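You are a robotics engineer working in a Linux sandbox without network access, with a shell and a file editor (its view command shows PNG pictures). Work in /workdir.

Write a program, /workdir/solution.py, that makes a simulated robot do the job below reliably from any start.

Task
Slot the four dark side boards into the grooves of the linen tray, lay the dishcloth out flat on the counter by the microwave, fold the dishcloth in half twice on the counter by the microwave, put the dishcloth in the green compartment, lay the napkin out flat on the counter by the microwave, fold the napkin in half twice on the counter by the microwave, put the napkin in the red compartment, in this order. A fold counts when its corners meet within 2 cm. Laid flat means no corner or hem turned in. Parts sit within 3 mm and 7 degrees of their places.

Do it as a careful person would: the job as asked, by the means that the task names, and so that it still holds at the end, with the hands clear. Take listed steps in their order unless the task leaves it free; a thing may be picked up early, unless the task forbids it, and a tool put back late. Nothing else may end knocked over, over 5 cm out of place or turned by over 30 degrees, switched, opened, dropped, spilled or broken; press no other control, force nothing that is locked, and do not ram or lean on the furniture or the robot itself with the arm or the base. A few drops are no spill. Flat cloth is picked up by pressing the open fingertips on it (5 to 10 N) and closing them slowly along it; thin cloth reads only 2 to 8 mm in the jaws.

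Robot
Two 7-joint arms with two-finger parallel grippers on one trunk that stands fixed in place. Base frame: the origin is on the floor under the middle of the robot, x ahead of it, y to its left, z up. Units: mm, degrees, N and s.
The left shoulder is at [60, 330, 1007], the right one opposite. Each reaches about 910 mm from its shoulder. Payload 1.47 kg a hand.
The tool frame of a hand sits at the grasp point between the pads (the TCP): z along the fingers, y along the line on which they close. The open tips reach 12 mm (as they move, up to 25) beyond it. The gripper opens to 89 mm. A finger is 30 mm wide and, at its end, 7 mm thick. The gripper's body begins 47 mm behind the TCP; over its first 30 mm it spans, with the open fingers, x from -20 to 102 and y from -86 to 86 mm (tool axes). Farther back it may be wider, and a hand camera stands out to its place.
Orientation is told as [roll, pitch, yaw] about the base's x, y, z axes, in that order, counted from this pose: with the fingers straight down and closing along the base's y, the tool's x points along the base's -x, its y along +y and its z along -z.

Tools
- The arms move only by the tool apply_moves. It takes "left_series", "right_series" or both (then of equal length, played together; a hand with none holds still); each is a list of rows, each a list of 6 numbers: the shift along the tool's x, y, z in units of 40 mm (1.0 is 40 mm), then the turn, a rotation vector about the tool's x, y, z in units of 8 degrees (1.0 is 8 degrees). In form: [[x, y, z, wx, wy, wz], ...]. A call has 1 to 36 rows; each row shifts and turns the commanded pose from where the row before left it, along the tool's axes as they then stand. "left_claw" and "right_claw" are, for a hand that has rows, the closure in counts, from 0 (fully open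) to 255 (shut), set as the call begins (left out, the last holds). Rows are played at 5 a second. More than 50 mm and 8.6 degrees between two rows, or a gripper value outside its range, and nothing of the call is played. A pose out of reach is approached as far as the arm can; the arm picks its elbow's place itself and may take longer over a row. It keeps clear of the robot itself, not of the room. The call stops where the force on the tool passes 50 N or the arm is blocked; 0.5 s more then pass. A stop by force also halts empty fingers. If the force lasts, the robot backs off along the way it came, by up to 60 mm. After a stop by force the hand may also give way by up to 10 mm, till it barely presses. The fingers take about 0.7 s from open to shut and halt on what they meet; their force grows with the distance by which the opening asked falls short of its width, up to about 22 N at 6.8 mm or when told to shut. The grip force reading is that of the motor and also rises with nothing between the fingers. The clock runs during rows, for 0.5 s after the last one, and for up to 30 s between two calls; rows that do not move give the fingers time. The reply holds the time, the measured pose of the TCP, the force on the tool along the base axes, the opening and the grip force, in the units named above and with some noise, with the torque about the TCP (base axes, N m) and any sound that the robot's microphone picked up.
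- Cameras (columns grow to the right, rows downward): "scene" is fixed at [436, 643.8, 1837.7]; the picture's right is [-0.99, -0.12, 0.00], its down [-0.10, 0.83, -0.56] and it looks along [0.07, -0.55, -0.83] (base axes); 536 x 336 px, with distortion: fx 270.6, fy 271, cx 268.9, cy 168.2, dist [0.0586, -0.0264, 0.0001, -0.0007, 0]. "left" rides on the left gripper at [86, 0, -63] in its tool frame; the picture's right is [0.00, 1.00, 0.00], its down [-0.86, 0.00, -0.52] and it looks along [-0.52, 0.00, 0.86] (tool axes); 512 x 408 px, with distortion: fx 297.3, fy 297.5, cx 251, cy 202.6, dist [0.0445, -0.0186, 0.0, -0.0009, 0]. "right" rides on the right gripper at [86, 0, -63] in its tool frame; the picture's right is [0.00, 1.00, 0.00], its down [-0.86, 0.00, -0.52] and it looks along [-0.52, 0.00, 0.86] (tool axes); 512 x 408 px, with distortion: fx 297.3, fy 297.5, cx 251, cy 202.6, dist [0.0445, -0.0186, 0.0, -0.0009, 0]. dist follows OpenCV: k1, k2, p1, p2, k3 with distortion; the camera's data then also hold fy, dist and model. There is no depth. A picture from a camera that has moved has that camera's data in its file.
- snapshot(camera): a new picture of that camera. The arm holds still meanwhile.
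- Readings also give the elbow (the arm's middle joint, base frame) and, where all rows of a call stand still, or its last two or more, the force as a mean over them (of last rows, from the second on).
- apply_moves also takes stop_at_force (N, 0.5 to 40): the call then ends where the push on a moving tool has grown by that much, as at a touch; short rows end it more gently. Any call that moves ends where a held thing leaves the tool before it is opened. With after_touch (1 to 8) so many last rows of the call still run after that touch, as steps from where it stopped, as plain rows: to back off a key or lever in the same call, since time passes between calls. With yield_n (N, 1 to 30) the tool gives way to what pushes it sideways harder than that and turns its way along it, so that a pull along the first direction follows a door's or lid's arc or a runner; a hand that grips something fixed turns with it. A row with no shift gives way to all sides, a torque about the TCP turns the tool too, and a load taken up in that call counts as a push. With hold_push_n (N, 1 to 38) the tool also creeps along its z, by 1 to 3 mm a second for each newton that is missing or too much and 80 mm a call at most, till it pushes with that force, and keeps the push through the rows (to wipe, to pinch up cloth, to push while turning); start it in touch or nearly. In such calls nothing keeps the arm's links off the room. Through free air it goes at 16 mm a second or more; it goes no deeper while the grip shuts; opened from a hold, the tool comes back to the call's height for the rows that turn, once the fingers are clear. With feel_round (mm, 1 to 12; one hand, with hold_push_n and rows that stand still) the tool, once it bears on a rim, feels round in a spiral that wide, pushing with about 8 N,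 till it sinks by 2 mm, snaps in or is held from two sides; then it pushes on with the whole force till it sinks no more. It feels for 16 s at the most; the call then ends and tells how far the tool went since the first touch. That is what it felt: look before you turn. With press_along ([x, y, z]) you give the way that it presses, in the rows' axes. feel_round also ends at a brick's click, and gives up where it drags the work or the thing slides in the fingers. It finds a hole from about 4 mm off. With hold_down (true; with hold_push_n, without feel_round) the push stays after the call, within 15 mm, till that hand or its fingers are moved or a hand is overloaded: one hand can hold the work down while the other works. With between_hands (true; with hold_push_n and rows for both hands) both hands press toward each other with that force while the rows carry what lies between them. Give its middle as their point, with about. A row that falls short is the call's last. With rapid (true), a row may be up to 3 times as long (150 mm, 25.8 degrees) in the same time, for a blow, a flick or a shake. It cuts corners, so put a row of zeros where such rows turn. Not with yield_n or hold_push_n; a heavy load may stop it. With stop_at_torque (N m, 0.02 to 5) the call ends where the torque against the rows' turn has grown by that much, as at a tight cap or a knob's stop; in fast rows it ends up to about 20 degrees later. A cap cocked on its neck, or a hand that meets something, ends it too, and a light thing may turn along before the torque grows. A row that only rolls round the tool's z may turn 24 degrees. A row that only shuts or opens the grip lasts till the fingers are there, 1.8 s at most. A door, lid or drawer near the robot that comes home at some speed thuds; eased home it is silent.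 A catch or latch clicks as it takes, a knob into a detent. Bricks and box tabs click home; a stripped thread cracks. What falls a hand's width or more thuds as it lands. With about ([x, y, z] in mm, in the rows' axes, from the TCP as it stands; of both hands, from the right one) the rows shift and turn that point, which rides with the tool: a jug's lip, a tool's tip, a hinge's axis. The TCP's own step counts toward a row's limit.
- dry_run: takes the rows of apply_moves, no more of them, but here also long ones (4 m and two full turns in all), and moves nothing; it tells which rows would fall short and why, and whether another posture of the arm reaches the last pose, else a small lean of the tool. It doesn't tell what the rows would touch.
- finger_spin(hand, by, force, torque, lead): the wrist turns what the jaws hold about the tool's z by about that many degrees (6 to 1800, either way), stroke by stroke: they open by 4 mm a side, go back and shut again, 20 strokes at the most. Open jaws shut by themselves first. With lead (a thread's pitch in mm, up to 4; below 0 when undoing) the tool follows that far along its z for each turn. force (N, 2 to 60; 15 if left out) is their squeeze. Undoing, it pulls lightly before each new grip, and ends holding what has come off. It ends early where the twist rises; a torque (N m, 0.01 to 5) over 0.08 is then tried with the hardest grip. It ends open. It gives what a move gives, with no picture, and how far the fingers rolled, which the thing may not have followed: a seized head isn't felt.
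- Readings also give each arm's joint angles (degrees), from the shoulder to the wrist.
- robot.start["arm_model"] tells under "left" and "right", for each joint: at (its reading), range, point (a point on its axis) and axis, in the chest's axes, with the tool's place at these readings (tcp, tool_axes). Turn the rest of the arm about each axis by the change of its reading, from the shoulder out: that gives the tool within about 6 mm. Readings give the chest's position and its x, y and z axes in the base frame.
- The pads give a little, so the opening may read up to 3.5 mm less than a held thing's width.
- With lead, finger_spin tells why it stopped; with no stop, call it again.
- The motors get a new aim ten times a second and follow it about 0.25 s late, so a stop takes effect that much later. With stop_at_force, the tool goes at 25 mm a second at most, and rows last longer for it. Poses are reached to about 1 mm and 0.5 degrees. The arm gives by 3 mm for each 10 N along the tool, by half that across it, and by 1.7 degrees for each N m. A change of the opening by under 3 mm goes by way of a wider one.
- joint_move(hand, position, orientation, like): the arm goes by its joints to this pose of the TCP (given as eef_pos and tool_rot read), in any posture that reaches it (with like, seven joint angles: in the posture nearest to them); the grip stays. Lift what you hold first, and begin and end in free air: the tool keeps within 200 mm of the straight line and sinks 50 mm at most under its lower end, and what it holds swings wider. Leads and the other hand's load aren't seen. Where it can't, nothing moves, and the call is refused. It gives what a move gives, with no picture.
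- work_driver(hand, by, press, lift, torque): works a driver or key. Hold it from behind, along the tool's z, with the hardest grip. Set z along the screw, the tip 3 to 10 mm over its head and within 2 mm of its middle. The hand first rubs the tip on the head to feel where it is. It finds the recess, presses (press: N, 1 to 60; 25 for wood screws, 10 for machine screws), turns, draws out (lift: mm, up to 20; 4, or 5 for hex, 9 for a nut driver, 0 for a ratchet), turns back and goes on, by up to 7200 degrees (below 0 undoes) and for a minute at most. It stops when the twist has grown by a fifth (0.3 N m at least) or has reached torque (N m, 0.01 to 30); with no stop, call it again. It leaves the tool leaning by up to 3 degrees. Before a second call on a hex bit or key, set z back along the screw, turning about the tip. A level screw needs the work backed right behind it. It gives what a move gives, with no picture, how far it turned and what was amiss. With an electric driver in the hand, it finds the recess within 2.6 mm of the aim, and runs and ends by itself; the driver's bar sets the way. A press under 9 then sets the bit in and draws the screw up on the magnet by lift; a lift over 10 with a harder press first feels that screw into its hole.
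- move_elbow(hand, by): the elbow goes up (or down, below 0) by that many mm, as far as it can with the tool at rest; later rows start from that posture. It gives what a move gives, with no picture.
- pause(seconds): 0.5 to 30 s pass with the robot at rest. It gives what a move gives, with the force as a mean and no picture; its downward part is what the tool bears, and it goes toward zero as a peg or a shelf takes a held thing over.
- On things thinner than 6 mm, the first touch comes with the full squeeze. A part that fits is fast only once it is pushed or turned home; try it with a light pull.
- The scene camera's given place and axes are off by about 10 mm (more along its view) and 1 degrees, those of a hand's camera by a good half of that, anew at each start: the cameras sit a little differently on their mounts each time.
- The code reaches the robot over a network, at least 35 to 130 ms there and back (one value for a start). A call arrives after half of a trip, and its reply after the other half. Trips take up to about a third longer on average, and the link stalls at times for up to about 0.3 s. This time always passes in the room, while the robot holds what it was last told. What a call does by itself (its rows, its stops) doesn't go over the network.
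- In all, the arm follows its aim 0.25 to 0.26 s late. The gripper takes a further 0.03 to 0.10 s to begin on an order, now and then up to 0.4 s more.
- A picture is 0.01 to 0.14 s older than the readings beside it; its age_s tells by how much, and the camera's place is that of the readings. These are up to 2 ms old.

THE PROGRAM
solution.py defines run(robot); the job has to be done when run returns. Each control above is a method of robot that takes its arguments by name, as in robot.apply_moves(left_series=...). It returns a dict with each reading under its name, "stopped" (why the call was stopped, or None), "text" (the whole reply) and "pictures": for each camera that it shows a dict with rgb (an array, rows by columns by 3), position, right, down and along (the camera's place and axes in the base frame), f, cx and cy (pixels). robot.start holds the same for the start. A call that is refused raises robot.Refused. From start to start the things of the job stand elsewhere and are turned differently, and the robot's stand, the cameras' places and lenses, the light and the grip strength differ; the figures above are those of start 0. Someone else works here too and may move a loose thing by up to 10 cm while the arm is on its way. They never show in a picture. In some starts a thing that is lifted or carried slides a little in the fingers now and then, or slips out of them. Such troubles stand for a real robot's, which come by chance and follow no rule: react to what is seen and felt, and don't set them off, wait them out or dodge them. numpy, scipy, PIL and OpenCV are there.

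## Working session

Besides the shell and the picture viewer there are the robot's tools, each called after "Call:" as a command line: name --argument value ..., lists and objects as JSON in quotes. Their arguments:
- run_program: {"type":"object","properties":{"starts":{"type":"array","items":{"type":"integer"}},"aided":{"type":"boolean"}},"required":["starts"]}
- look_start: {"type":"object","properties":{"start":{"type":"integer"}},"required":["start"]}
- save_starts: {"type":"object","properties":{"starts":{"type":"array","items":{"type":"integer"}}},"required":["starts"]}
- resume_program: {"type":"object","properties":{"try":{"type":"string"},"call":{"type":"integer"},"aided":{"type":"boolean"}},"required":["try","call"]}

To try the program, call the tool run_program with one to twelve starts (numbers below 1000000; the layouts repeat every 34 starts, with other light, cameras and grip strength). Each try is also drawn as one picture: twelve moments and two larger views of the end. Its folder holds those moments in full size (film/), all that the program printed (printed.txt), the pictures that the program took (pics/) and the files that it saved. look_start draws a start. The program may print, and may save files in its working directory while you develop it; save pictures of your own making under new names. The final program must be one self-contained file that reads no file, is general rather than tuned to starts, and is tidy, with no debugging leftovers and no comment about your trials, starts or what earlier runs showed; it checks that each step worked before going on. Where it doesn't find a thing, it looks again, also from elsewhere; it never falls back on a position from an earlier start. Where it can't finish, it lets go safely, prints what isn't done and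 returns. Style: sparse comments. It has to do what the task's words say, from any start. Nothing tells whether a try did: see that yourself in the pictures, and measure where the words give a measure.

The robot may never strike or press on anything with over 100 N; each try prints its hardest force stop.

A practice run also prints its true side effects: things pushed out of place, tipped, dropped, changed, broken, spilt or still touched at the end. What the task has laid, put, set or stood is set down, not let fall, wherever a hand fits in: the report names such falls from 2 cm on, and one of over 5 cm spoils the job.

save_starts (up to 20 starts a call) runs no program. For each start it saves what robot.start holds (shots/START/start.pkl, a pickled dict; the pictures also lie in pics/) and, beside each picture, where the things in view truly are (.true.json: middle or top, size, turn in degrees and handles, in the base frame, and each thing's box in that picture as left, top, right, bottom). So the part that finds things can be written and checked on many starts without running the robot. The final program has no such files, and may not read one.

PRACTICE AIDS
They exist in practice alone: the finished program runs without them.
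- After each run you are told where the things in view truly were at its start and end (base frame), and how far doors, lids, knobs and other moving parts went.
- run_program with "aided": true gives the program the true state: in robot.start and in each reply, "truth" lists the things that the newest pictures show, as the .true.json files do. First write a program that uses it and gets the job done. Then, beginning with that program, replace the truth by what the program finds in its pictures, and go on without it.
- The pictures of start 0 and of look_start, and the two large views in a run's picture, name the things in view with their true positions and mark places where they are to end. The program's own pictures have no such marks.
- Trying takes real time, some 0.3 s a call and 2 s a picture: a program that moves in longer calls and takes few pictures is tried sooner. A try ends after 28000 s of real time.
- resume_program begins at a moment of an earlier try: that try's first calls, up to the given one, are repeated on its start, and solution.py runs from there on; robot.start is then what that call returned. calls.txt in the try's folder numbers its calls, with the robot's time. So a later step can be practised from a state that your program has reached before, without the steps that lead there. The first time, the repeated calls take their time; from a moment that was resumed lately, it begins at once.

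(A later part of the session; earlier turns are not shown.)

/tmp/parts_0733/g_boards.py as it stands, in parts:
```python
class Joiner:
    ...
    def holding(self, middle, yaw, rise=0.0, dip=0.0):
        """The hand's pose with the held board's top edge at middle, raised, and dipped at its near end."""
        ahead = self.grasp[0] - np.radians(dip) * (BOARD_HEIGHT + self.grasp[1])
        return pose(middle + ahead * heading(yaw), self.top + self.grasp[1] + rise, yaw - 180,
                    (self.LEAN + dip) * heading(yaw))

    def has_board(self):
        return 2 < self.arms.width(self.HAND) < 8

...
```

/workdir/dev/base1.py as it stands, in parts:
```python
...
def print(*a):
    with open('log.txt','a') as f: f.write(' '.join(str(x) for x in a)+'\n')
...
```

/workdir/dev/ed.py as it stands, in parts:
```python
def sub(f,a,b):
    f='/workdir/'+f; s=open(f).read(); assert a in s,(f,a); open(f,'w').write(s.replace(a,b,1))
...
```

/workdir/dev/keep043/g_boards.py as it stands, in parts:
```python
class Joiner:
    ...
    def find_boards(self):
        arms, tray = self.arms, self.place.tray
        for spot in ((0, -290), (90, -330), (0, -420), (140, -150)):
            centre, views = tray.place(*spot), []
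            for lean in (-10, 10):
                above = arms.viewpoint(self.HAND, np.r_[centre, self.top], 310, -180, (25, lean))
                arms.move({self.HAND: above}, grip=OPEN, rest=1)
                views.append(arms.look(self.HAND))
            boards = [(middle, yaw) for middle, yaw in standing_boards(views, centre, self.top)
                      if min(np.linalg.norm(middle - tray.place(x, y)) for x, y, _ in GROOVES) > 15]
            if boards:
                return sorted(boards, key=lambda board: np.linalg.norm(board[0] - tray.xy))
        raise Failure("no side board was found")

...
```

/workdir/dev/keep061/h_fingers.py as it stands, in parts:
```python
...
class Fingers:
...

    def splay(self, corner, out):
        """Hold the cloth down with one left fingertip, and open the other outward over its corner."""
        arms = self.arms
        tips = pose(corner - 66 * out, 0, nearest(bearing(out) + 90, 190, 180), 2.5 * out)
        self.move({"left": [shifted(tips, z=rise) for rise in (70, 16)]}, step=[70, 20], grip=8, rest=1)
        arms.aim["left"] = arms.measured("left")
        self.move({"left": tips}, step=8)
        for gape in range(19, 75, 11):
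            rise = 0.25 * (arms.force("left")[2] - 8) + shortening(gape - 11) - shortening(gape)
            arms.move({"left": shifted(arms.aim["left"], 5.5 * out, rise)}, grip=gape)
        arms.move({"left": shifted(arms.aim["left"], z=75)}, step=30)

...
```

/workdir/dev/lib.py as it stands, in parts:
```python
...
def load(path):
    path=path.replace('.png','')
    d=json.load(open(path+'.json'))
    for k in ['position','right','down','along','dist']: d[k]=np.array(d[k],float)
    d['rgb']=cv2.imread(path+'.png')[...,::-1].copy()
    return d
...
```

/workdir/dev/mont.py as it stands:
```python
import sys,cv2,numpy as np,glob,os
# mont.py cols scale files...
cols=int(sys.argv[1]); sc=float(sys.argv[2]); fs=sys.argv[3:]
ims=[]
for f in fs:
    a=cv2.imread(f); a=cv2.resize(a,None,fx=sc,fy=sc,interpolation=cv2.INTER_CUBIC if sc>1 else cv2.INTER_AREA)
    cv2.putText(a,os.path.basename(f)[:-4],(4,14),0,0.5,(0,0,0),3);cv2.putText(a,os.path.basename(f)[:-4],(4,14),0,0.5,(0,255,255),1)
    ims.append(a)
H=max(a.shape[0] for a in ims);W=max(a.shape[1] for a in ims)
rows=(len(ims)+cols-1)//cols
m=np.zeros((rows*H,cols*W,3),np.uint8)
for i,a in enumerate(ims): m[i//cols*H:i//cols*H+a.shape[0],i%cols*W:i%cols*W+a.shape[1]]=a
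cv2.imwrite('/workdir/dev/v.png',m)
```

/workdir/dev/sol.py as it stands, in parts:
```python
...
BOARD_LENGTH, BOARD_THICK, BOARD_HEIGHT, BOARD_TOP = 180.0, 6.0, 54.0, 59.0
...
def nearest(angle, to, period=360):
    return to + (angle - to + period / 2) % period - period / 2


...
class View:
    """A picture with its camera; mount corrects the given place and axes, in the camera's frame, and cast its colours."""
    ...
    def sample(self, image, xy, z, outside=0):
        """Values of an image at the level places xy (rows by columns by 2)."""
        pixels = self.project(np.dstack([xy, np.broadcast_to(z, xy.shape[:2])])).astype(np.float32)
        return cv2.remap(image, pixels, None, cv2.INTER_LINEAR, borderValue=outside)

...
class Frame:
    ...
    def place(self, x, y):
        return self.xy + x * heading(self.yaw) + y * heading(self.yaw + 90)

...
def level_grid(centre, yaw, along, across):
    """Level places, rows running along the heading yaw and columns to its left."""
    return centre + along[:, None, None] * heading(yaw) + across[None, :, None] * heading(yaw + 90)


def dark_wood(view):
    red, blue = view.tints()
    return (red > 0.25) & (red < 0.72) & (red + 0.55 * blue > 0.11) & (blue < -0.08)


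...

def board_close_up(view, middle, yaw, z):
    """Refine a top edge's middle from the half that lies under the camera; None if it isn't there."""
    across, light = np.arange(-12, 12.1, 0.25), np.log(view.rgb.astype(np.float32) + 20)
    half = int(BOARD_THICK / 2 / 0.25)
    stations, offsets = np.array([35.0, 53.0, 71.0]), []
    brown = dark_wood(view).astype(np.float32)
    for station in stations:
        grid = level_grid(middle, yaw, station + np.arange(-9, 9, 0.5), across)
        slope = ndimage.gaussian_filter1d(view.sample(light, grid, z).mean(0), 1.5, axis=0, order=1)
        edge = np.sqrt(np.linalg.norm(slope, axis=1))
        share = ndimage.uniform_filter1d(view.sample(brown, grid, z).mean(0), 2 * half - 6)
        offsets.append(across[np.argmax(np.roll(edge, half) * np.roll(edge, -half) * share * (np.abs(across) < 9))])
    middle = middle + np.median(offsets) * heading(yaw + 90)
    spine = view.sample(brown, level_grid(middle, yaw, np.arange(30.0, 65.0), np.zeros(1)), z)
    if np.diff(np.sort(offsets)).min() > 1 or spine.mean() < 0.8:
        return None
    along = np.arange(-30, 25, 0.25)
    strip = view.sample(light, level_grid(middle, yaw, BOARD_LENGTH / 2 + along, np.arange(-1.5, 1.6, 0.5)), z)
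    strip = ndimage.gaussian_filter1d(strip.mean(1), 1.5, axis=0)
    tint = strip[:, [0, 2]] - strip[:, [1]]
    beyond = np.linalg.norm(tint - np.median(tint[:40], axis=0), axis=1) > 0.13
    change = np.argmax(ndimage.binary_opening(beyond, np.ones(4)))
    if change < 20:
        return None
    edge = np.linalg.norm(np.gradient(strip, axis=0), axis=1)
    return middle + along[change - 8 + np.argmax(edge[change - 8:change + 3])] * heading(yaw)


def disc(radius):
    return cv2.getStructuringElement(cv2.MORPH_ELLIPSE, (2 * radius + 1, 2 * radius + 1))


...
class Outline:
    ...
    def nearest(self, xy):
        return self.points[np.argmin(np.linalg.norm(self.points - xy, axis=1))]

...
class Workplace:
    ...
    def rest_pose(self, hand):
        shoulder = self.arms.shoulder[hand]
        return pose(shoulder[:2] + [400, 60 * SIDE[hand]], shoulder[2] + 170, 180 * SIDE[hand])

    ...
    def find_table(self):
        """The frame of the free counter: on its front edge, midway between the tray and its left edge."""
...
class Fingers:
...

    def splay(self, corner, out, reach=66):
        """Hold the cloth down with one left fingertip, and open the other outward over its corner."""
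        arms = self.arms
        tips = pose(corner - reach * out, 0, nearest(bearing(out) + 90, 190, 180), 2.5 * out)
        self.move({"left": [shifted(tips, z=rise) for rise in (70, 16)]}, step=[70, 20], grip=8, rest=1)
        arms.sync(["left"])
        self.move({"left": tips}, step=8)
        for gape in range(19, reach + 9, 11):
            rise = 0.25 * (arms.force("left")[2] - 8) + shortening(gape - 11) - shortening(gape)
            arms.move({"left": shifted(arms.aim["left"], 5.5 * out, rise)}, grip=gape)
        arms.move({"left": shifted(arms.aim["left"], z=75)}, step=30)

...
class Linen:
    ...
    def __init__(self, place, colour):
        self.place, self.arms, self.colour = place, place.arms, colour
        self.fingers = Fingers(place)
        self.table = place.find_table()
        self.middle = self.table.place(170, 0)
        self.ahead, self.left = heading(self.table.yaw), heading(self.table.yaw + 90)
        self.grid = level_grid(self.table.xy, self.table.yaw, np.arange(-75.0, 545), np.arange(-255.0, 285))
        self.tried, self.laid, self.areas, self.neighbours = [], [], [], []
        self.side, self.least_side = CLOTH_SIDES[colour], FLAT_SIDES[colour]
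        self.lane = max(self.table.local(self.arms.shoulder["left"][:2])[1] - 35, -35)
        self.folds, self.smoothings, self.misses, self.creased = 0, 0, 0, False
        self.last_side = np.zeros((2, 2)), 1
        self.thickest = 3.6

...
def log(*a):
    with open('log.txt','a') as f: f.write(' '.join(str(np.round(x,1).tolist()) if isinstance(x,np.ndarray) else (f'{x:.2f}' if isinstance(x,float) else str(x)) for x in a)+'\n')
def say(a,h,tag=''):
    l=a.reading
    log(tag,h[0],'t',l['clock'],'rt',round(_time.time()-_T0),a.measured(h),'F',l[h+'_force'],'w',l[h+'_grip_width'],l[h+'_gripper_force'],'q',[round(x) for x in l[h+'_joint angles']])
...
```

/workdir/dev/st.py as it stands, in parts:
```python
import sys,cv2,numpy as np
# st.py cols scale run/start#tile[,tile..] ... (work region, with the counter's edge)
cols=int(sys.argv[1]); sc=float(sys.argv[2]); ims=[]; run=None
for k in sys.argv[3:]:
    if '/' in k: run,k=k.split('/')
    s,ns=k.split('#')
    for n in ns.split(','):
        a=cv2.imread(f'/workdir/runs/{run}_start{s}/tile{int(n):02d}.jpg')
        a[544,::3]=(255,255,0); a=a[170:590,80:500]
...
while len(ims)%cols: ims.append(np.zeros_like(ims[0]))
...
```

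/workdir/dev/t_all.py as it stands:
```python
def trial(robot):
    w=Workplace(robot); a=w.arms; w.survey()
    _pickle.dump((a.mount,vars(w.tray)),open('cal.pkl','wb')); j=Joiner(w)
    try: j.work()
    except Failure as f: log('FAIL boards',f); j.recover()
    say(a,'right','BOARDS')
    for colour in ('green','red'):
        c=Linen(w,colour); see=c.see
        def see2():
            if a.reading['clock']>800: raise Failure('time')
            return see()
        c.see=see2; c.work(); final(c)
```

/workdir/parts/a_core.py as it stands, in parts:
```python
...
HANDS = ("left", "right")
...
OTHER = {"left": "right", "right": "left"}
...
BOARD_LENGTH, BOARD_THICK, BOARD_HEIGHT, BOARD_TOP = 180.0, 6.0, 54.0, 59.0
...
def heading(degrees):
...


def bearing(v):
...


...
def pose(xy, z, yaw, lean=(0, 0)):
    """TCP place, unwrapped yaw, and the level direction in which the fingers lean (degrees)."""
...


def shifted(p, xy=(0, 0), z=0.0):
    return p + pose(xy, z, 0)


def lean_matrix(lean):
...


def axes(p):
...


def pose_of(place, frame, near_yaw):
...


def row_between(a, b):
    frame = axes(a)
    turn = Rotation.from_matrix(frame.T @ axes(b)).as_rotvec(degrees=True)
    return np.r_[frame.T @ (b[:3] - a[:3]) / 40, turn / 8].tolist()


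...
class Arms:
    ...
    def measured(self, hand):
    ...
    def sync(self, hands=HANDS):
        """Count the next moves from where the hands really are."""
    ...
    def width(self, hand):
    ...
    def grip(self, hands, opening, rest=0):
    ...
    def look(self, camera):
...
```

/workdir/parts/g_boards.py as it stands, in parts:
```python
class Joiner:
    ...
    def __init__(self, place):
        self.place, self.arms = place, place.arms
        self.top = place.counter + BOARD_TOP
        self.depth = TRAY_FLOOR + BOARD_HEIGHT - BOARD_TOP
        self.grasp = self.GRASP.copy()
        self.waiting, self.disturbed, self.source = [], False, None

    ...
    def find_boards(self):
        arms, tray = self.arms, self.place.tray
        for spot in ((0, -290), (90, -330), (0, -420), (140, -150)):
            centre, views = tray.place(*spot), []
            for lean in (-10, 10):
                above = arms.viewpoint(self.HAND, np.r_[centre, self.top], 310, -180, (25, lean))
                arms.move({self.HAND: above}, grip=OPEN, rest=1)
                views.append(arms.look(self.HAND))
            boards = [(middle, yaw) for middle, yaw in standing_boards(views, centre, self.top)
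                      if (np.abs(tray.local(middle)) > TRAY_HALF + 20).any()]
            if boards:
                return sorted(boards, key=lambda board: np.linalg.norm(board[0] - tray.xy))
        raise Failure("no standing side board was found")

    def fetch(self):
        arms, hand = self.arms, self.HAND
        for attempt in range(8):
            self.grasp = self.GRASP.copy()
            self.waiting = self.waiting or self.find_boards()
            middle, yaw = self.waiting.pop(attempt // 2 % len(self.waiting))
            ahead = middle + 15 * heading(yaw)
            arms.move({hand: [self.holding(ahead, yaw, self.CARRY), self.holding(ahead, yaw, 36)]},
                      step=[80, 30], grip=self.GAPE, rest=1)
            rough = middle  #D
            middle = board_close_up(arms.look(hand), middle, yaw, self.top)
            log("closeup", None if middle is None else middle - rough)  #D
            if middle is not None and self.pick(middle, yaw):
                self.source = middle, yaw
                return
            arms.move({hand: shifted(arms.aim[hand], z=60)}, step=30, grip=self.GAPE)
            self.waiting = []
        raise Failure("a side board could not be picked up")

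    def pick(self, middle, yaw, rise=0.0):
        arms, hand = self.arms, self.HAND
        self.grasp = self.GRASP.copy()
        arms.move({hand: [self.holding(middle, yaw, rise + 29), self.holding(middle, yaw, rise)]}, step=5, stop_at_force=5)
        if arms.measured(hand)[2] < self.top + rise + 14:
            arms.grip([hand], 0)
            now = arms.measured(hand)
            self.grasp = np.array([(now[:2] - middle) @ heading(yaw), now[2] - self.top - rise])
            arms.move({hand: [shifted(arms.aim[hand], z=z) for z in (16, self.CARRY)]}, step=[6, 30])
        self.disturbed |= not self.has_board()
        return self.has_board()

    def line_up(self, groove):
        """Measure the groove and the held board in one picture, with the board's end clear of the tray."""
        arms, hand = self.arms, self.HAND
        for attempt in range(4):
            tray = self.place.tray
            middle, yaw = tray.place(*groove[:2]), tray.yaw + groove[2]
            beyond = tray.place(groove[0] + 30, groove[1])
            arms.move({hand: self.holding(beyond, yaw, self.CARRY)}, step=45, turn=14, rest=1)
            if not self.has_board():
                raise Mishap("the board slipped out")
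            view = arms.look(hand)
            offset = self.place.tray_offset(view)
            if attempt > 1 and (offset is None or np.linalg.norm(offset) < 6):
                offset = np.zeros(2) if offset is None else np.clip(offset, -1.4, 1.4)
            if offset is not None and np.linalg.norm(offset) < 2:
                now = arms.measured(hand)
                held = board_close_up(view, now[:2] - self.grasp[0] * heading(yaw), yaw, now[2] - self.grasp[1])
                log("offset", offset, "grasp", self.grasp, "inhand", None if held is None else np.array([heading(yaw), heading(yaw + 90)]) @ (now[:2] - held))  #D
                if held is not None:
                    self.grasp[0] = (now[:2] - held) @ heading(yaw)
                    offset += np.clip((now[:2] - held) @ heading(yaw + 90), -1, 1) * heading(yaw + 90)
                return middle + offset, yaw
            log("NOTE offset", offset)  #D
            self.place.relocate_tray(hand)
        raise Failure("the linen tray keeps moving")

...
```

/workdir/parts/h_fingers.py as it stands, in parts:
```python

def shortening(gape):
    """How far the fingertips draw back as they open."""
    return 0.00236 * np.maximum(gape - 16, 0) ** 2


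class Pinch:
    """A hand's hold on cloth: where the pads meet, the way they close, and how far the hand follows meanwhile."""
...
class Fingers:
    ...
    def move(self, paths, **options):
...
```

View /workdir/dev/v.png

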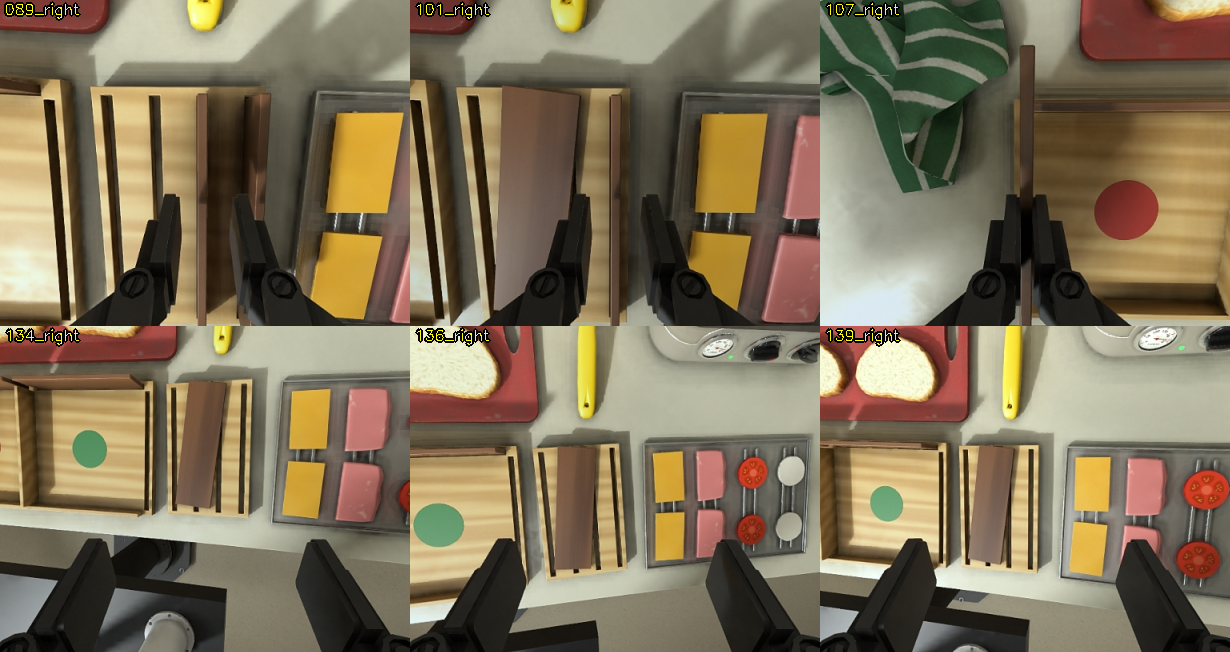

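```bash
cd /workdir && cut -c1-110 runs/056_start84/log.txt | grep -v "^  board\|^slid\|^corner\|^down\|^offset" | head -40; ls runs/056_start84/pics | grep right.png | tr '\n' ' '; python3 dev/mont.py 4 0.6 $(ls runs/056_start84/pics/*right.png | sed -n '10p;11p;13p;14p;16p;19p;22p;25p;28p;31p;34p;37p'); grep -l regripped runs/0[5-6]*/log.txt | wc -l;  grep -l "^pressed" runs/0[5-6]*/log.txt | wc -l; sed -n 100,112p runs/066_start310/calls.txt | tr '\n' ';'; cat dev/res.sh; cat parts/b_tray.py | head -60
```

```text
calib left 11 [503.9, -144.5] 929.42 -0.02 [3.0, 1.5, 2.0, 0.2, -0.1, -0.1] 0.32
calib right 12 [505.0, -144.4] 926.13 0.01 [0.6, 3.4, 2.2, -0.4, -0.1, 0.4] 0.32
closeup [0.0, 1.2]
closeup [16.5, 5.0]
closeup [0.3, -1.5]
closeup [-1.2, -2.0]
closeup [-1.5, -0.8]
closeup [0.7, 2.0]
regripped r t 109.90 rt 188 [599.5, -235.6, 985.6, -92.5, 0.8, 19.7] F [-0.5, -0.4, -0.4] w 6.00 27.10 q [118,
pressed -1.8 r t 128.90 rt 220 [599.5, -240.9, 996.7, -90.0, -0.0, 19.7] F [0.1, -0.7, 0.8] w 0.10 22.20 q [11
tray [505.0, -144.3] 0.06
closeup [-0.5, -1.3]
regripped r t 149.80 rt 250 [599.0, -40.6, 987.3, -87.4, -0.8, 20.2] F [-0.1, 1.0, -0.4] w 6.20 27.50 q [148, 
pressed -1.7 r t 169.20 rt 274 [599.7, -45.7, 996.8, -89.9, -0.3, 20.2] F [-0.7, -0.2, 0.4] w 0.00 22.20 q [14
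tray [505.0, -144.1] 0.07
closeup None
closeup None
closeup [0.2, 0.5]
closeup None
closeup None
closeup None
closeup None
closeup None
FAIL boards a side board could not be picked up
BOARDS r t 307.00 rt 507 [666.4, -198.9, 1151.4, -95.1, 3.9, 20.2] F [0.9, 0.0, 0.4] w 26.10 0.10 q [158, -65,
untwisted [110, -63, -46, 87, -56, 130, 41] r t 311.40 rt 513 [457.9, -388.2, 1178.6, -179.9, 0.1, 0.0] F [0.0
  edge 0.90 [358.5, 275.8] 0.07
  edge 0.84 [358.2, 499.8] -89.93
untwisted [37, -14, -37, 94, -9, 97, 0] r t 314.60 rt 519 [459.9, -389.5, 1176.1, -180.2, 0.1, -0.0] F [-1.3, 
see#1 t 314.60 19336 [[591, 243, 929], [699, 179, 911], [693, 146, 920], [516, 171, 911]] 0.26 985 
  do drag 0.35 [[595.0, 237.0], -1.0, 1.0]
shut l t 326.40 rt 568 [618.8, 218.6, 939.8, 210.2, 3.5, -4.4] F [-1.7, 3.2, 12.7] w 7.00 15.40 q [34, 19, -28
see#2 t 334.40 21525 [[390, 397, 911], [544, 361, 911], [508, 345, 920], [387, 206, 911]] 0.30 952 
  do drag 0.17 [[541.0, 360.0], 1.0, 1.0]
shut l t 344.30 rt 615 [522.7, 342.0, 936.3, 151.6, -1.0, -2.3] F [1.0, 1.8, 8.5] w 3.00 10.10 q [28, 2, -30, 
see#3 t 350.90 24014 [[505, 409, 911], [668, 411, 911], [627, 365, 929], [487, 240, 911]] 0.33 956 
  do spread 0.19 [[682.0, 312.0], [489.0, 238.0]]
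shut l t 365.20 rt 684 [657.1, 305.9, 936.8, 120.5, -4.8, -2.8] F [1.4, 0.8, 5.6] w 2.30 28.30 q [22, 34, -30,
shut r t 365.20 rt 684 [516.7, 240.1, 937.8, -281.0, 3.6, 9.3] F [-0.4, -0.5, 7.4] w 2.80 5.70 q [41, 54, 21, 
  taut 310.00 [2.3, 2.8] [[-0.0, -1.0, 0.0], [0.0, 1.0, -0.0]]
000_right.png 018_right.png 021_right.png 023_right.png 025_right.png 027_right.png 030_right.png 032_right.png 034_right.png 037_right.png 044_right.png 046_right.png 049_right.png 056_right.png 059_right.png 061_right.png 066_right.png 068_right.png 071_right.png 076_right.png 078_right.png 081_right.png 085_right.png 088_right.png 090_right.png 097_right.png 107_right.png 125_right.png 127_right.png 133_right.png 142_right.png 159_right.png 162_right.png 164_right.png 166_right.png 168_right.png 171_right.png 174_right.png 176_right.png 178_right.png 181_right.png 183_right.png 186_right.png 188_right.png 191_right.png 193_right.png 196_right.png 203_right.png 205_right.png 207_right.png 209_right.png 211_right.png 215_right.png 217_right.png 219_right.png 221_right.png 224_right.png 227_right.png 229_right.png 231_right.png 233_right.png 236_right.png 239_right.png 241_right.png 243_right.png 245_right.png 248_right.png 251_right.png 253_right.png 255_right.png 257_right.png 260_right.png 452_right.png 608_right.png 8
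35
100 129.5 s apply_moves;101 131.9 s apply_moves;102 133.3 s apply_moves;103 135.3 s apply_moves;104 138.0 s apply_moves;105 139.6 s apply_moves;106 141.4 s apply_moves;107 141.5 s snapshot;108 142.9 s apply_moves;109 143.1 s snapshot;110 144.1 s apply_moves;111 144.2 s snapshot;112 147.4 s apply_moves;#!/bin/bash
# res.sh tail rundir : build with the calibration of that run inlined
cd /workdir; python3 - "$2" > /tmp/cal.py <<'P'
import pickle,sys
m,T=pickle.load(open('runs/'+sys.argv[1]+'/cal.pkl','rb'))
print('''def resumed(robot):
    w=Workplace(robot); w.arms.mount={h:np.array(v) for h,v in %r.items()}; w.tray=Tray(%f,%f,%f,%f); w.counter=w.tray.z-16
    _pickle.dump((w.arms.mount,vars(w.tray)),open('cal.pkl','wb'))
    w.table=Frame(*w.tray.place(-145,415),w.counter,w.tray.yaw); w.left_edge=230
    return w
_Arms=Arms
class Arms(_Arms):
    def __init__(s,robot):
        robot.start.setdefault('pictures',{})
        for h in HANDS: robot.start['pictures'][h]=robot.snapshot(camera=h)['pictures'][h]
        robot.start.setdefault('arm_model',{h:{'point':[[60,330*SIDE[h],0]]} for h in HANDS})
        _Arms.__init__(s,robot)
'''%({h:v.tolist() for h,v in m.items()},*T['xy'],T['z'],T['yaw']))
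P
cat /tmp/cal.py "$1" > /tmp/tail.py; dev/mk.sh /tmp/tail.py


def sharp_edge(view, points, normals, reach):
    """Slide pixels along their normals to where the colour is halfway between its two sides."""
    offsets = np.linspace(-reach, reach, 21)
    taps = (points[:, None] + offsets[:, None] * normals[:, None]).astype(np.float32)
    profile = cv2.remap(view.rgb.astype(np.float32), taps, None, cv2.INTER_LINEAR)
    inner, outer = profile[:, :2].mean(1, keepdims=True), profile[:, -2:].mean(1, keepdims=True)
    share = ((profile - inner) * (outer - inner)).sum(2) / (((outer - inner) ** 2).sum(2) + 1e-6)
    beyond = np.clip(2 * share - 0.5, 0, 1).sum(1)
    return points + normals * ((len(offsets) / 2 - beyond) * (offsets[1] - offsets[0]))[:, None]


def disc_outlines(view):
    """Outlines of the round green and red marks that lie on light wood."""
    red, blue = view.tints()
    wood = (red > 0.05) & (red < 0.55) & (blue < -0.18)
    found = {"green": [], "red": []}
    for colour, level in (("green", -0.12 - red), ("red", red - 0.66), ("red", red - 0.42)):
        fine = cv2.resize(level, None, fx=3, fy=3, interpolation=cv2.INTER_LINEAR) > 0
        for contour in cv2.findContours(fine.astype(np.uint8), cv2.RETR_LIST, cv2.CHAIN_APPROX_NONE)[0]:
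            if len(contour) < 40:
                continue
            outline = (contour[:, 0] - 1) / 3.0
            centre, size, angle = cv2.fitEllipse(outline.astype(np.float32))
            if not min(size) > max(3, 0.3 * max(size)):
                continue
            frame = np.array([heading(angle), heading(angle + 90)])
            roundness = np.abs(np.linalg.norm(2 * (outline - centre) @ frame.T / size, axis=1) - 1).max()
            spokes = heading(np.arange(0, 360, 10)).T * size / 2 @ frame
            ring = np.rint(centre + spokes * (1.05 + 7 / min(size))).astype(int)
            inside = (ring >= 0).all() and (ring < red.shape[::-1]).all()
            if roundness < 0.02 + 3 / min(size) and inside and wood[ring[:, 1], ring[:, 0]].mean() > 0.7:
                normals = spokes / np.linalg.norm(spokes, axis=1, keepdims=True)
                found[colour].append(sharp_edge(view, centre + spokes, normals, min(4, min(size) / 3)))
    return found


def locate_marks(view):
    """Rough places of the two marks from one picture, by their known size and spacing."""
    found = disc_outlines(view)
    for outlines in itertools.product(found["green"], found["red"]):
        rims = [view.on_level(outline, view.origin[2] - 1) - view.origin[:2] for outline in outlines]
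        circles = [cv2.minEnclosingCircle((1000 * rim).astype(np.float32)) for rim in rims]
        centres = np.array([centre for centre, _ in circles]) / 1000
        drop = DISC_GAP / np.linalg.norm(centres[1] - centres[0])
        if all(abs(radius / 1000 * drop / DISC_RADIUS - 1) < 0.25 for _, radius in circles):
            return view.origin + drop * np.c_[centres, [-1, -1]]
    return None


class Frame:
    """A level frame."""

    def __init__(self, x, y, z, yaw):
        self.xy, self.z, self.yaw = np.array([x, y]), z, yaw

    def place(self, x, y):
        return self.xy + x * heading(self.yaw) + y * heading(self.yaw + 90)
```

View /workdir/dev/v.png

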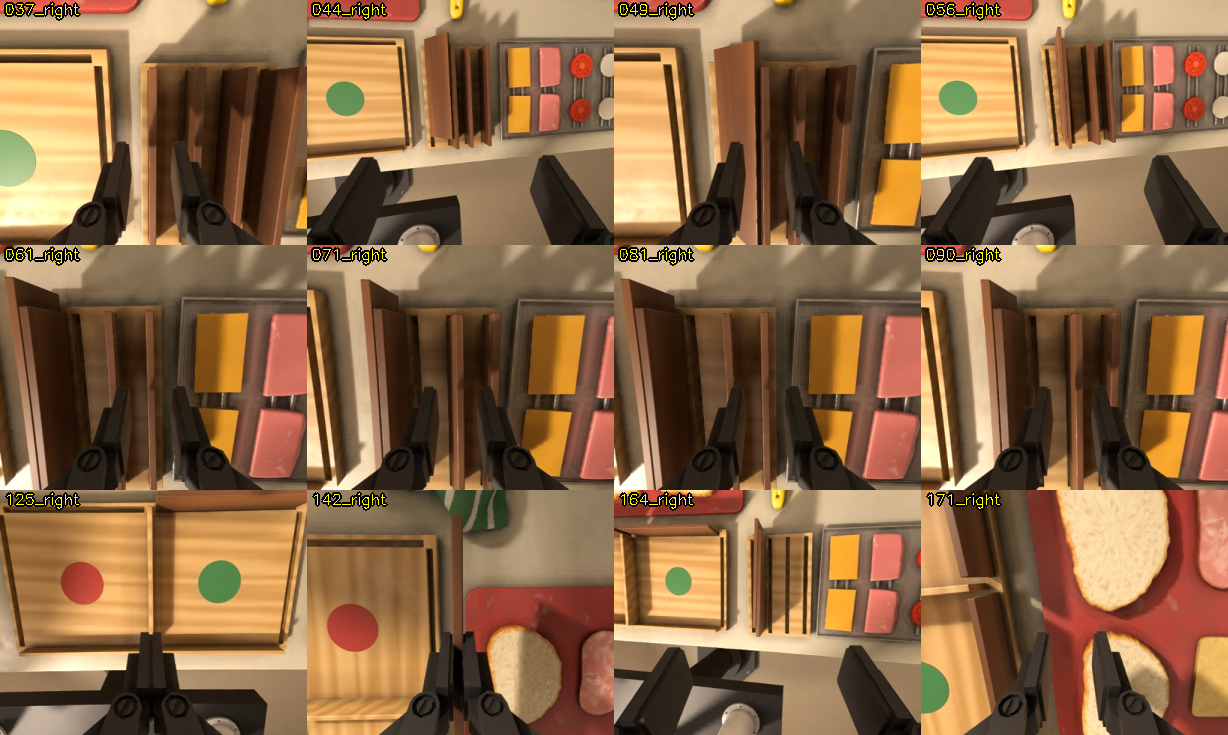

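```bash
cd /workdir && sed -n 28,44p runs/056_start84/calls.txt | tr '\n' ';'; echo; cat dev/ed.py; cat > /tmp/e.py <<'P'
import sys; sys.path.insert(0,'/workdir/dev')
from ed import sub
L='parts/i_linen.py'; H='parts/h_fingers.py'; G='parts/g_boards.py'; C='parts/c_boardsee.py'; D='parts/d_clothsee.py'
sub(L,"self.table = place.find_table()","self.table = place.table or place.find_table()")
sub(H,"def splay(self, corner, out, reach=66):","def splay(self, corner, out):")
sub(H,"corner - reach * out","corner - 66 * out")
sub(H,"range(19, reach + 9, 11)","range(19, 75, 11)")
sub(C,'''def board_close_up(''','''def lying_board(views, centre, z):
    """The middle and the bearing of a board that lies flat at about height z; None if there is none."""
    span = np.arange(-260.0, 260.0)
    grid = level_grid(centre, 0, span, span)
    brown = np.min([view.sample(dark_wood(view).astype(np.uint8), grid, z) for view in views], axis=0)
    brown = cv2.morphologyEx(cv2.medianBlur(brown, 7), cv2.MORPH_OPEN, disc(12))
    for contour in cv2.findContours(brown, cv2.RETR_EXTERNAL, cv2.CHAIN_APPROX_NONE)[0]:
        middle, sides, turn = cv2.minAreaRect(grid[contour[:, 0, 1], contour[:, 0, 0]].astype(np.float32))
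        log("  lying?", np.array(middle), np.array(sides), turn)  #D
        if np.allclose(sorted(sides), (BOARD_HEIGHT, BOARD_LENGTH), 0.05, 6):
            return np.array(middle), nearest(turn + 90 * (sides[0] < sides[1]), 0, 180)
    return None


def board_close_up(''')
P
python3 /tmp/e.py; dev/mk.sh dev/t_all.py; cat > /tmp/t.py <<'P'
import sys; sys.path.insert(0,'/workdir/dev')
import sol as S, numpy as np, json, cv2, pickle,glob,re
S.log=lambda *a:print(*[np.round(x,1) if not isinstance(x,str) else x for x in a])
def view(run,n,m,cast):
    j=json.load(open(f'runs/{run}/pics/{n:03d}_right.json')); j['rgb']=cv2.imread(f'runs/{run}/pics/{n:03d}_right.png')[...,::-1].copy(); return S.View(j,m,cast)
run='066_start310'; m,T=pickle.load(open(f'runs/{run}/cal.pkl','rb')); cast=[float(x) for x in re.findall(r'cast (\S+) (\S+)',open(f'runs/{run}/log.txt').read())[1]]
ims=[]
for a,b in((33,35),(96,98),(132,134),(134,136),(139,141),(145,147)):
    V=[view(run,n,m['right'],cast) for n in(a,b)]; print(a,b,V[0].origin.round(),V[1].origin.round(),S.lying_board(V,np.array([502,-436.]),932))
    for v in V[:1]:
        im=v.rgb[...,::-1].copy(); im[S.dark_wood(v)]=(255,0,255); ims.append(cv2.resize(im,None,fx=.7,fy=.7))
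cv2.imwrite('dev/v.png',np.vstack([np.hstack(ims[:3]),np.hstack(ims[3:])]))
P
python3 /tmp/t.py
```

```text
28 27.2 s snapshot;29 28.3 s apply_moves;30 28.4 s snapshot;31 32.8 s apply_moves;32 33.0 s snapshot;33 35.6 s apply_moves;34 36.6 s apply_moves;35 38.2 s apply_moves;36 39.2 s apply_moves;37 40.7 s apply_moves;38 40.8 s snapshot;39 42.0 s apply_moves;40 42.1 s snapshot;41 46.2 s apply_moves;42 46.3 s snapshot;43 48.8 s apply_moves;44 54.4 s apply_moves;
def sub(f,a,b):
    f='/workdir/'+f; s=open(f).read(); assert a in s,(f,a); open(f,'w').write(s.replace(a,b,1))
def between(f,a,b,new):
    f='/workdir/'+f; s=open(f).read(); i=s.index(a); j=s.index(b,i+1) if b else len(s); open(f,'w').write(s[:i]+new+s[j:])
  lying? [ 549.8 -638.6] [81.2 48.4] 2.0
  lying? [ 456.5 -641. ] [54. 81.] 90.0
33 35 [ 488. -381. 1280.] [ 488. -487. 1282.] None
  lying? [ 549.7 -638.3] [80.7 48.6] 2.0
  lying? [ 512.  -424.3] [ 54.8 179.6] 84.3
96 98 [ 489. -381. 1280.] [ 488. -487. 1280.] (array([ 512.02026367, -424.29534912]), -5.663703918457031)
  lying? [ 549. -638.] [48. 80.] 90.0
  lying? [ 511.7 -424. ] [ 54.9 179.5] 84.5
132 134 [ 490. -382. 1278.] [ 489. -488. 1279.] (array([ 511.66442871, -423.99578857]), -5.483589172363281)
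  lying? [ 550. -639.] [50. 78.] 90.0
  lying? [ 512. -424.] [ 55.3 179.8] 84.3
134 136 [ 489. -488. 1279.] [ 578. -423. 1278.] (array([ 512.04943848, -424.00494385]), -5.710594177246094)
139 141 [ 579. -530. 1279.] [ 674. -153. 1104.] None
  lying? [ 549.  -638.5] [80. 49.] -0.0
  lying? [ 512. -424.] [ 55.  179.5] 84.2
145 147 [ 490. -381. 1279.] [ 490. -488. 1279.] (array([ 512.00195312, -423.98171997]), -5.815620422363281)
```

View /workdir/dev/v.png

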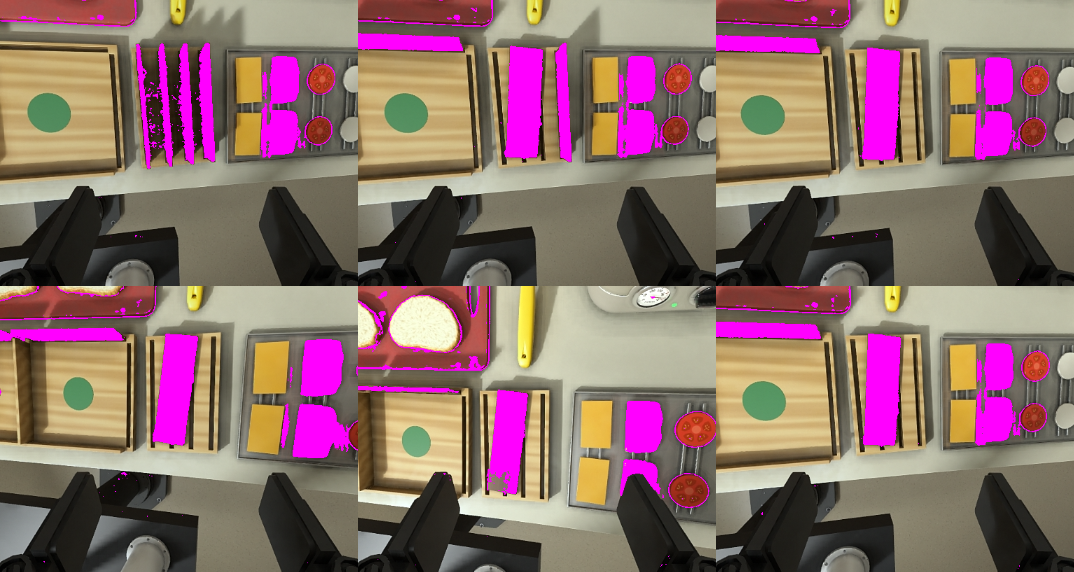

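```bash
cd /workdir && cat > /tmp/e.py <<'P'
import sys; sys.path.insert(0,'/workdir/dev')
from ed import sub
L='parts/i_linen.py'; H='parts/h_fingers.py'; G='parts/g_boards.py'; C='parts/c_boardsee.py'; D='parts/d_clothsee.py'; A='parts/a_core.py'
sub(C,'''    brown = np.min([view.sample(dark_wood(view).astype(np.uint8), grid, z) for view in views], axis=0)
''','''    masks = [dark_wood(view) & (view.rgb[..., 0] < np.percentile(view.rgb[..., 0], 75)) for view in views]
    brown = np.min([view.sample(mask.astype(np.uint8), grid, z) for view, mask in zip(views, masks)], axis=0)
''')
sub(A,'''def row_between(''','''def backed(p, distance):
    return np.r_[p[:3] - distance * axes(p)[:, 2], p[3:]]


def row_between(''')
sub(H,'''

def shortening(gape):
    """How far the fingertips draw back as they open."""
    return 0.00236 * np.maximum(gape - 16, 0) ** 2
''','')
sub(A,'''def row_between(''','''def shortening(gape):
    """How far the fingertips draw back as they open."""
    return 0.00236 * np.maximum(gape - 16, 0) ** 2


def row_between(''')
sub(G,"self.waiting, self.disturbed, self.source = [], False, None","self.waiting, self.disturbed, self.source, self.fallen = [], False, None, None")
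sub(G,'''TRAY_HALF + 20).any()]
            if boards:
''','''TRAY_HALF + 20).any()
                      and (not self.source or abs(nearest(yaw - self.source[1], 0, 180)) < 45)]
            self.fallen = self.disturbed and lying_board(views, centre, tray.z + BOARD_THICK)
            if boards or self.fallen:
''')
sub(G,"no standing side board was found","no side board was found")
sub(G,"for attempt in range(8):","for attempt in range(12):")
sub(G,'''            middle, yaw = self.waiting.pop(''','''            if self.fallen and (attempt % 3 == 2 or not self.waiting):
                self.waiting = []
                if self.pick_flat(*self.fallen) and self.pass_over():
                    return
                continue
            middle, yaw = self.waiting.pop(''')
sub(G,'''            arms.grip([hand], 0)
            now = arms.measured(hand)
''','''            arms.grip([hand], 0)
            if arms.width(hand) > 1.5 * BOARD_THICK:
                # A board that leant on its neighbour now stands beside it, out of any slot: take it alone by its top.
                aside = heading(nearest(yaw + 90, bearing(self.place.tray.xy - middle), 180))
                arms.move({hand: [arms.aim[hand], shifted(arms.measured(hand), 3 * aside, 24)]}, step=6, grip=22, rest=1)
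                arms.grip([hand], 0)
                rise += self.depth
            now = arms.measured(hand)
            say(arms, hand, "gripped")  #D
''')
sub(G,'''    def line_up(''','''    def pick_flat(self, middle, yaw):
        """Take a fallen board by its long edges."""
        arms, hand = self.arms, self.HAND
        flat = pose(middle, self.place.counter + 12, yaw - 180)
        arms.move({hand: [shifted(flat, z=z) for z in (120, 70)]}, step=[80, 30], grip=72, rest=1)
        arms.move({hand: flat}, step=4, stop_at_force=3)
        say(arms, hand, "flat touch")  #D
        arms.move({hand: shifted(arms.aim[hand], z=shortening(72) - shortening(BOARD_HEIGHT))})
        arms.grip([hand], 0)
        arms.move({hand: shifted(flat, z=150)}, step=20)
        say(arms, hand, "flat up")  #D
        return abs(arms.width(hand) - BOARD_HEIGHT) < 6

    def pass_over(self):
        """Pass a board that is held by its edges to the left hand and back, to hold it upright by its faces."""
        arms, rest = self.arms, self.place.rest_pose("left")
        top = np.r_[arms.shoulder["right"][:2] + (450, 210), self.top + 150]
        roll = lean_matrix((0, -38))
        edges = pose(top[:2] - (0, 18), top[2] - BOARD_HEIGHT / 2, -180, (0, 90))
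        end, faces = pose(top[:2] - (78, 0), top[2] - 2, 0, (45, 0)), self.holding(top[:2], 180, 150)
        offered, taken = (pose_of(top + roll @ (p[:3] - top), roll @ axes(p), p[3]) for p in (edges, end))
        for giver, offer, take, gape in (("right", offered, taken, 72), ("left", end, faces, self.GAPE)):
            taker = OTHER[giver]
            if arms.move({giver: offer, taker: backed(take, 70)}, step=45, turn=14):
                break
            arms.grip([taker], self.GAPE)
            arms.sync()
            arms.move({giver: offer, taker: take}, step=10, rest=1)
            arms.grip([taker], 0)
            for h in HANDS: say(arms, h, "passed"); arms.look(h)  #D
            arms.grip([giver], gape)
            arms.move({giver: [backed(offer, 70), shifted(backed(offer, 90), z=50)]}, step=20)
        arms.move({"left": rest}, step=60)
        return self.has_board()

    def line_up(''')
P
python3 /tmp/e.py; dev/mk.sh dev/t_all.py; python3 /tmp/t.py | cut -c1-150; python3 dev/story.py 066 | cut -c1-330; cat dev/t_b5.py; cat dev/fk.py | head -40
```

```text
  lying? [ 430.4 -642.8] [29.5 38.5] 26.6
33 35 [ 488. -381. 1280.] [ 488. -487. 1282.] None
  lying? [ 512.  -424.3] [ 54.8 179.6] 84.3
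96 98 [ 489. -381. 1280.] [ 488. -487. 1280.] (array([ 512.02026367, -424.29534912]), -5.663703918457031)
  lying? [ 511.7 -424. ] [ 54.9 179.5] 84.5
132 134 [ 490. -382. 1278.] [ 489. -488. 1279.] (array([ 511.66442871, -423.99578857]), -5.483589172363281)
  lying? [ 512. -424.] [ 55.3 179.8] 84.3
134 136 [ 489. -488. 1279.] [ 578. -423. 1278.] (array([ 512.04943848, -424.00494385]), -5.710594177246094)
139 141 [ 579. -530. 1279.] [ 674. -153. 1104.] None
  lying? [ 512. -424.] [ 55.  179.5] 84.2
145 147 [ 490. -381. 1279.] [ 490. -488. 1279.] (array([ 512.00195312, -423.98171997]), -5.815620422363281)
307: #1:26 D #2:59 D #3:60 S278 #4:84 S300 #5:99 I I #6:99 I I #7:99 #8:G2/3/7 #9:G2/4/4 [0] #11:G4/13 [673] [a layer was missed] #12:G4/17 #13:G4/11 [843] [a layer was missed] #14:G4/14 #15:G4/14 [867] [a layer was missed] #16:G4/21 #17:G4/17 [0] [in 0.93 80] FINAL#18:G4/17 #19:20 D #20:27 D #21:31 S307 #22:96 I I [STOP] #23:97
309: [offset None] [offset None] #1:26 D #2:58 D #3:62 S S289 #4:62 D #5:78 S302 #6:81 S227 #7:82 S270 #8:91 S310 #9:97 I I #10:99 I I #11:99 [a hem is bunched in the fingers] #12:98 [a hem is bunched in the fingers] [short r] #13:98 [a hem is bunched in the fingers] #14:98 #15:G2/6/14 #16:G2/3/10 [0] #18:G4/19 [untidy 0.92] #19
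310: [boards a side board could not be picked up] #1:26 D #2:70 S302 #3:97 I I [STOP] #4:99 I I #5:99 #6:G2/7/8 #7:G2/4/5 [0] #9:G4/11 [0] [in 0.95 79] FINAL#10:G4/8 #11:20 D #12:28 S304 #13:96 I I #14:98 I I #15:98 #16:G2/2/9 #17:G2/1/4 [0] #19:G4/10 [0] [in 0.96 79] FINAL#20:G4/7
311: [the groove was not felt] #1:26 D #2:56 S303 #3:98 I I #4:00 I I #5:99 #6:G2/6/7 #7:G2/5/6 [0] #9:G4/10 [0] [in 0.95 80] FINAL#10:G4/8 #11:20 D #12:28 S297 #13:93 I I #14:97 I I #15:97 #16:G2/8/10 #17:G2/5/5 [0] #19:G4/7 [0] [in 0.96 82] FINAL#20:G4/7
313: #1:26 D #2:59 D #3:68 S S S D #4:78 S S D #5:80 S300 #6:98 I I #7:99 I [STOP] I #8:99 #9:G2/4/6 #10:G2/4/6 [0] #12:G4/8 [0] [in 0.95 79] FINAL#13:G4/9 #14:20 D #15:27 S304 #16:94 I I #17:97 I I #18:95 #19:G2/9/36 #20:G2/2/36 [471] [a layer was missed] #21:G2/2/41 #22:G2/1/40 [592] [a layer was missed] #23:G2/1/34 #24:G2/1/3
315: #1:26 D #2:70 S301 #3:97 I I #4:99 I I [STOP] #5:99 #6:G2/3/6 #7:G2/3/5 [0] #9:G4/8 [0] [in 0.94 77] FINAL#10:G4/7 #11:20 D #12:28 S292 #13:94 I I #14:97 I I #15:97 #16:G2/4/6 #17:G2/2/4 [0] #19:G4/7 [0] [in 0.96 81] FINAL#20:G4/6
317: #1:26 D #2:70 S301 #3:97 I I #4:99 I I #5:99 #6:G2/8/10 #7:G2/5/7 [0] #9:G4/12 [0] [in 0.95 81] FINAL#10:G4/10 #11:20 D #12:27 S305 #13:95 I I #14:98 I I #15:98 #16:G2/9/13 #17:G2/4/7 [0] #19:G4/9 [0] [in 0.96 79] FINAL#20:G4/8
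318: [the groove was not felt] #1:26 D #2:71 S302 #3:98 I [STOP] I #4:98 I I [STOP] #5:98 #6:G2/8/14 #7:G2/5/8 [0] #9:G4/12 [0] [in 0.94 80] FINAL#10:G4/10 #11:20 D #12:29 S207 #13:68 S288 #14:89 I I I #15:94 I I I #16:95 S311 #17:96 I I #18:97 I I #19:00 #20:G2/3/9 #21:G2/5/6 [0] [time]
320: #1:26 D #2:70 S302 #3:99 I I #4:99 I I #5:99 #6:G2/6/8 #7:G2/2/5 [0] #9:G4/7 [0] [in 0.95 78] FINAL#10:G4/8 #11:20 D #12:28 S291 #13:94 I I #14:97 I I #15:97 #16:G2/5/21 #17:G2/5/19 [0] #19:G4/18 [0] [in 0.95 83] FINAL#20:G4/17
322: #1:26 D #2:58 D #3:60 S310 #4:73 D #5:68 S263 #6:72 S286 #7:96 I [STOP] I [STOP] #8:98 I I #9:98 I #10:98 S299 #11:99 I I #12:99 I I #13:00 #14:G2/5/17 #15:G2/3/15 [0] #17:G4/26 [0] [in 0.94 78] FINAL#18:G4/25 #19:20 D #20:27 S316 #21:91 I I #22:95 I I #23:96 S294 #24:96 I I #25:97 I I #26:00 [time]
336: #1:26 D #2:71 S300 #3:96 I I #4:98 I I [STOP] #5:99 #6:G2/8/10 #7:G2/5/7 [0] #9:G4/7 [0] [in 0.95 83] FINAL#10:G4/7 #11:20 D #12:27 S279 #13:94 I I #14:97 I I [STOP] #15:98 #16:G2/4/22 #17:G2/1/22 [0] #19:G4/17 [0] [in 0.96 81] FINAL#20:G4/17
339: #1:26 D #2:70 S304 #3:97 I I [STOP] #4:98 I I #5:00 #6:G2/5/8 #7:G2/4/4 [0] #9:G4/8 [0] [in 0.96 74] FINAL#10:G4/7 #11:20 D #12:27 S [short l] [short r] [STOP] [the left hand fell short] #13:29 D #14:37 S [flips -1 1]293 #15:97 I I #16:98 I [STOP] I #17:98 #18:G2/10/10 #19:G2/8/8 [0] #21:G4/17 [0] [in 0.95 86] FINAL#22:G4/1
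def trial(robot):
    w,s=quick(robot); c=Linen(w,'green')
    try:
        if not limited(c,215,125): return
    except Failure as f:
        log('FAIL',f); return
    if w.arms.reading['clock']<200: limited(Linen(w,'red'),270,110)
import pickle,numpy as np
from scipy.spatial.transform import Rotation as R
S=pickle.load(open('/workdir/shots/0/start.pkl','rb')); M=S['arm_model']; C=np.array(S['chest position'])
def fk(h,q):
    m=M[h]; P=np.array(m['point'],float); A=np.array(m['axis'],float); t=np.array(m['tcp'],float); F=np.array(m['tool_axes'],float)
    for i in range(7):
        r=R.from_rotvec(A[i]*(q[i]-m['at'][i]),degrees=True)
        P[i+1:]=r.apply(P[i+1:]-P[i])+P[i] if i<6 else P[i+1:]
        if i<6: A[i+1:]=r.apply(A[i+1:])
        t=r.apply(t-P[i])+P[i]; F=r.apply(F)
    return P+C,A,t+C,F.T
if __name__=='__main__':
    print(M['right']['range'])
    for h,q in (('left',[28,-97,-107,163,-29,65,-139]),('right',[136,-83,-105,168,-8,-47,-142]),('right',[167,-63,-115,163,-16,-70,-115]),('right',M['right']['at'])):
        P,A,t,F=fk(h,q); print(h,P.round().astype(int).tolist(),t.round(),F[:,2].round(2))
```

```bash
cd /workdir && for s in 310 311 313 315 317 318 320 336 339; do echo $s $(grep -A1 "^see" runs/066_start$s/log.txt | grep -A1 " 0.2[06] " | grep "do drag" | tr '\n' ' ') $(grep -A2 "^see" runs/066_start$s/log.txt | grep -A2 " 0.2[06] " | grep -o "w [0-9.]*"| tr '\n' ' '); done; python3 dev/st.py 4 0.55 066/315#1,2,11,12,13,15 066/320#12,13,15 066/313#15,16,18
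```

```text
310 do drag 0.71 [[518.0, 169.0], -1.0, 1.0] do drag 0.59 [[752.0, 290.0], -1.0, -1.0] w 2.90 w 3.00
311 do drag 0.68 [[468.0, 218.0], -1.0, 1.0] do drag 0.59 [[703.0, 339.0], -1.0, -1.0] w 2.90 w 4.00
313 do drag 0.66 [[566.0, 218.0], -1.0, 1.0] do drag 0.26 [[677.0, 370.0], 1.0, 1.0] do drag 0.59 [[802.0, 340.0], -1.0, -1.0] w 3.10 w 2.20 w 2.20 w 0.20
315 do drag 0.69 [[517.0, 168.0], -1.0, 1.0] do drag 0.59 [[751.0, 289.0], -1.0, -1.0] w 8.90 w 2.40 w 0.20
317 do drag 0.68 [[519.0, 168.0], -1.0, 1.0] do drag 0.58 [[753.0, 290.0], -1.0, -1.0] w 3.10 w 2.70
318 do drag 0.66 [[568.0, 218.0], -1.0, 1.0] do drag 0.59 [[803.0, 339.0], -1.0, -1.0] w 3.50 w 2.00
320 do drag 0.70 [[469.0, 118.0], -1.0, 1.0] do drag 0.59 [[702.0, 240.0], -1.0, -1.0] w 3.60 w 2.30
336 do drag 0.69 [[467.0, 218.0], -1.0, 1.0] do drag 0.60 [[702.0, 340.0], -1.0, -1.0] w 4.10 w 1.90
339 do drag 0.70 [[518.0, 269.0], -1.0, 1.0] do drag 0.59 [[753.0, 391.0], -1.0, -1.0] w 2.70 w 1.70
```

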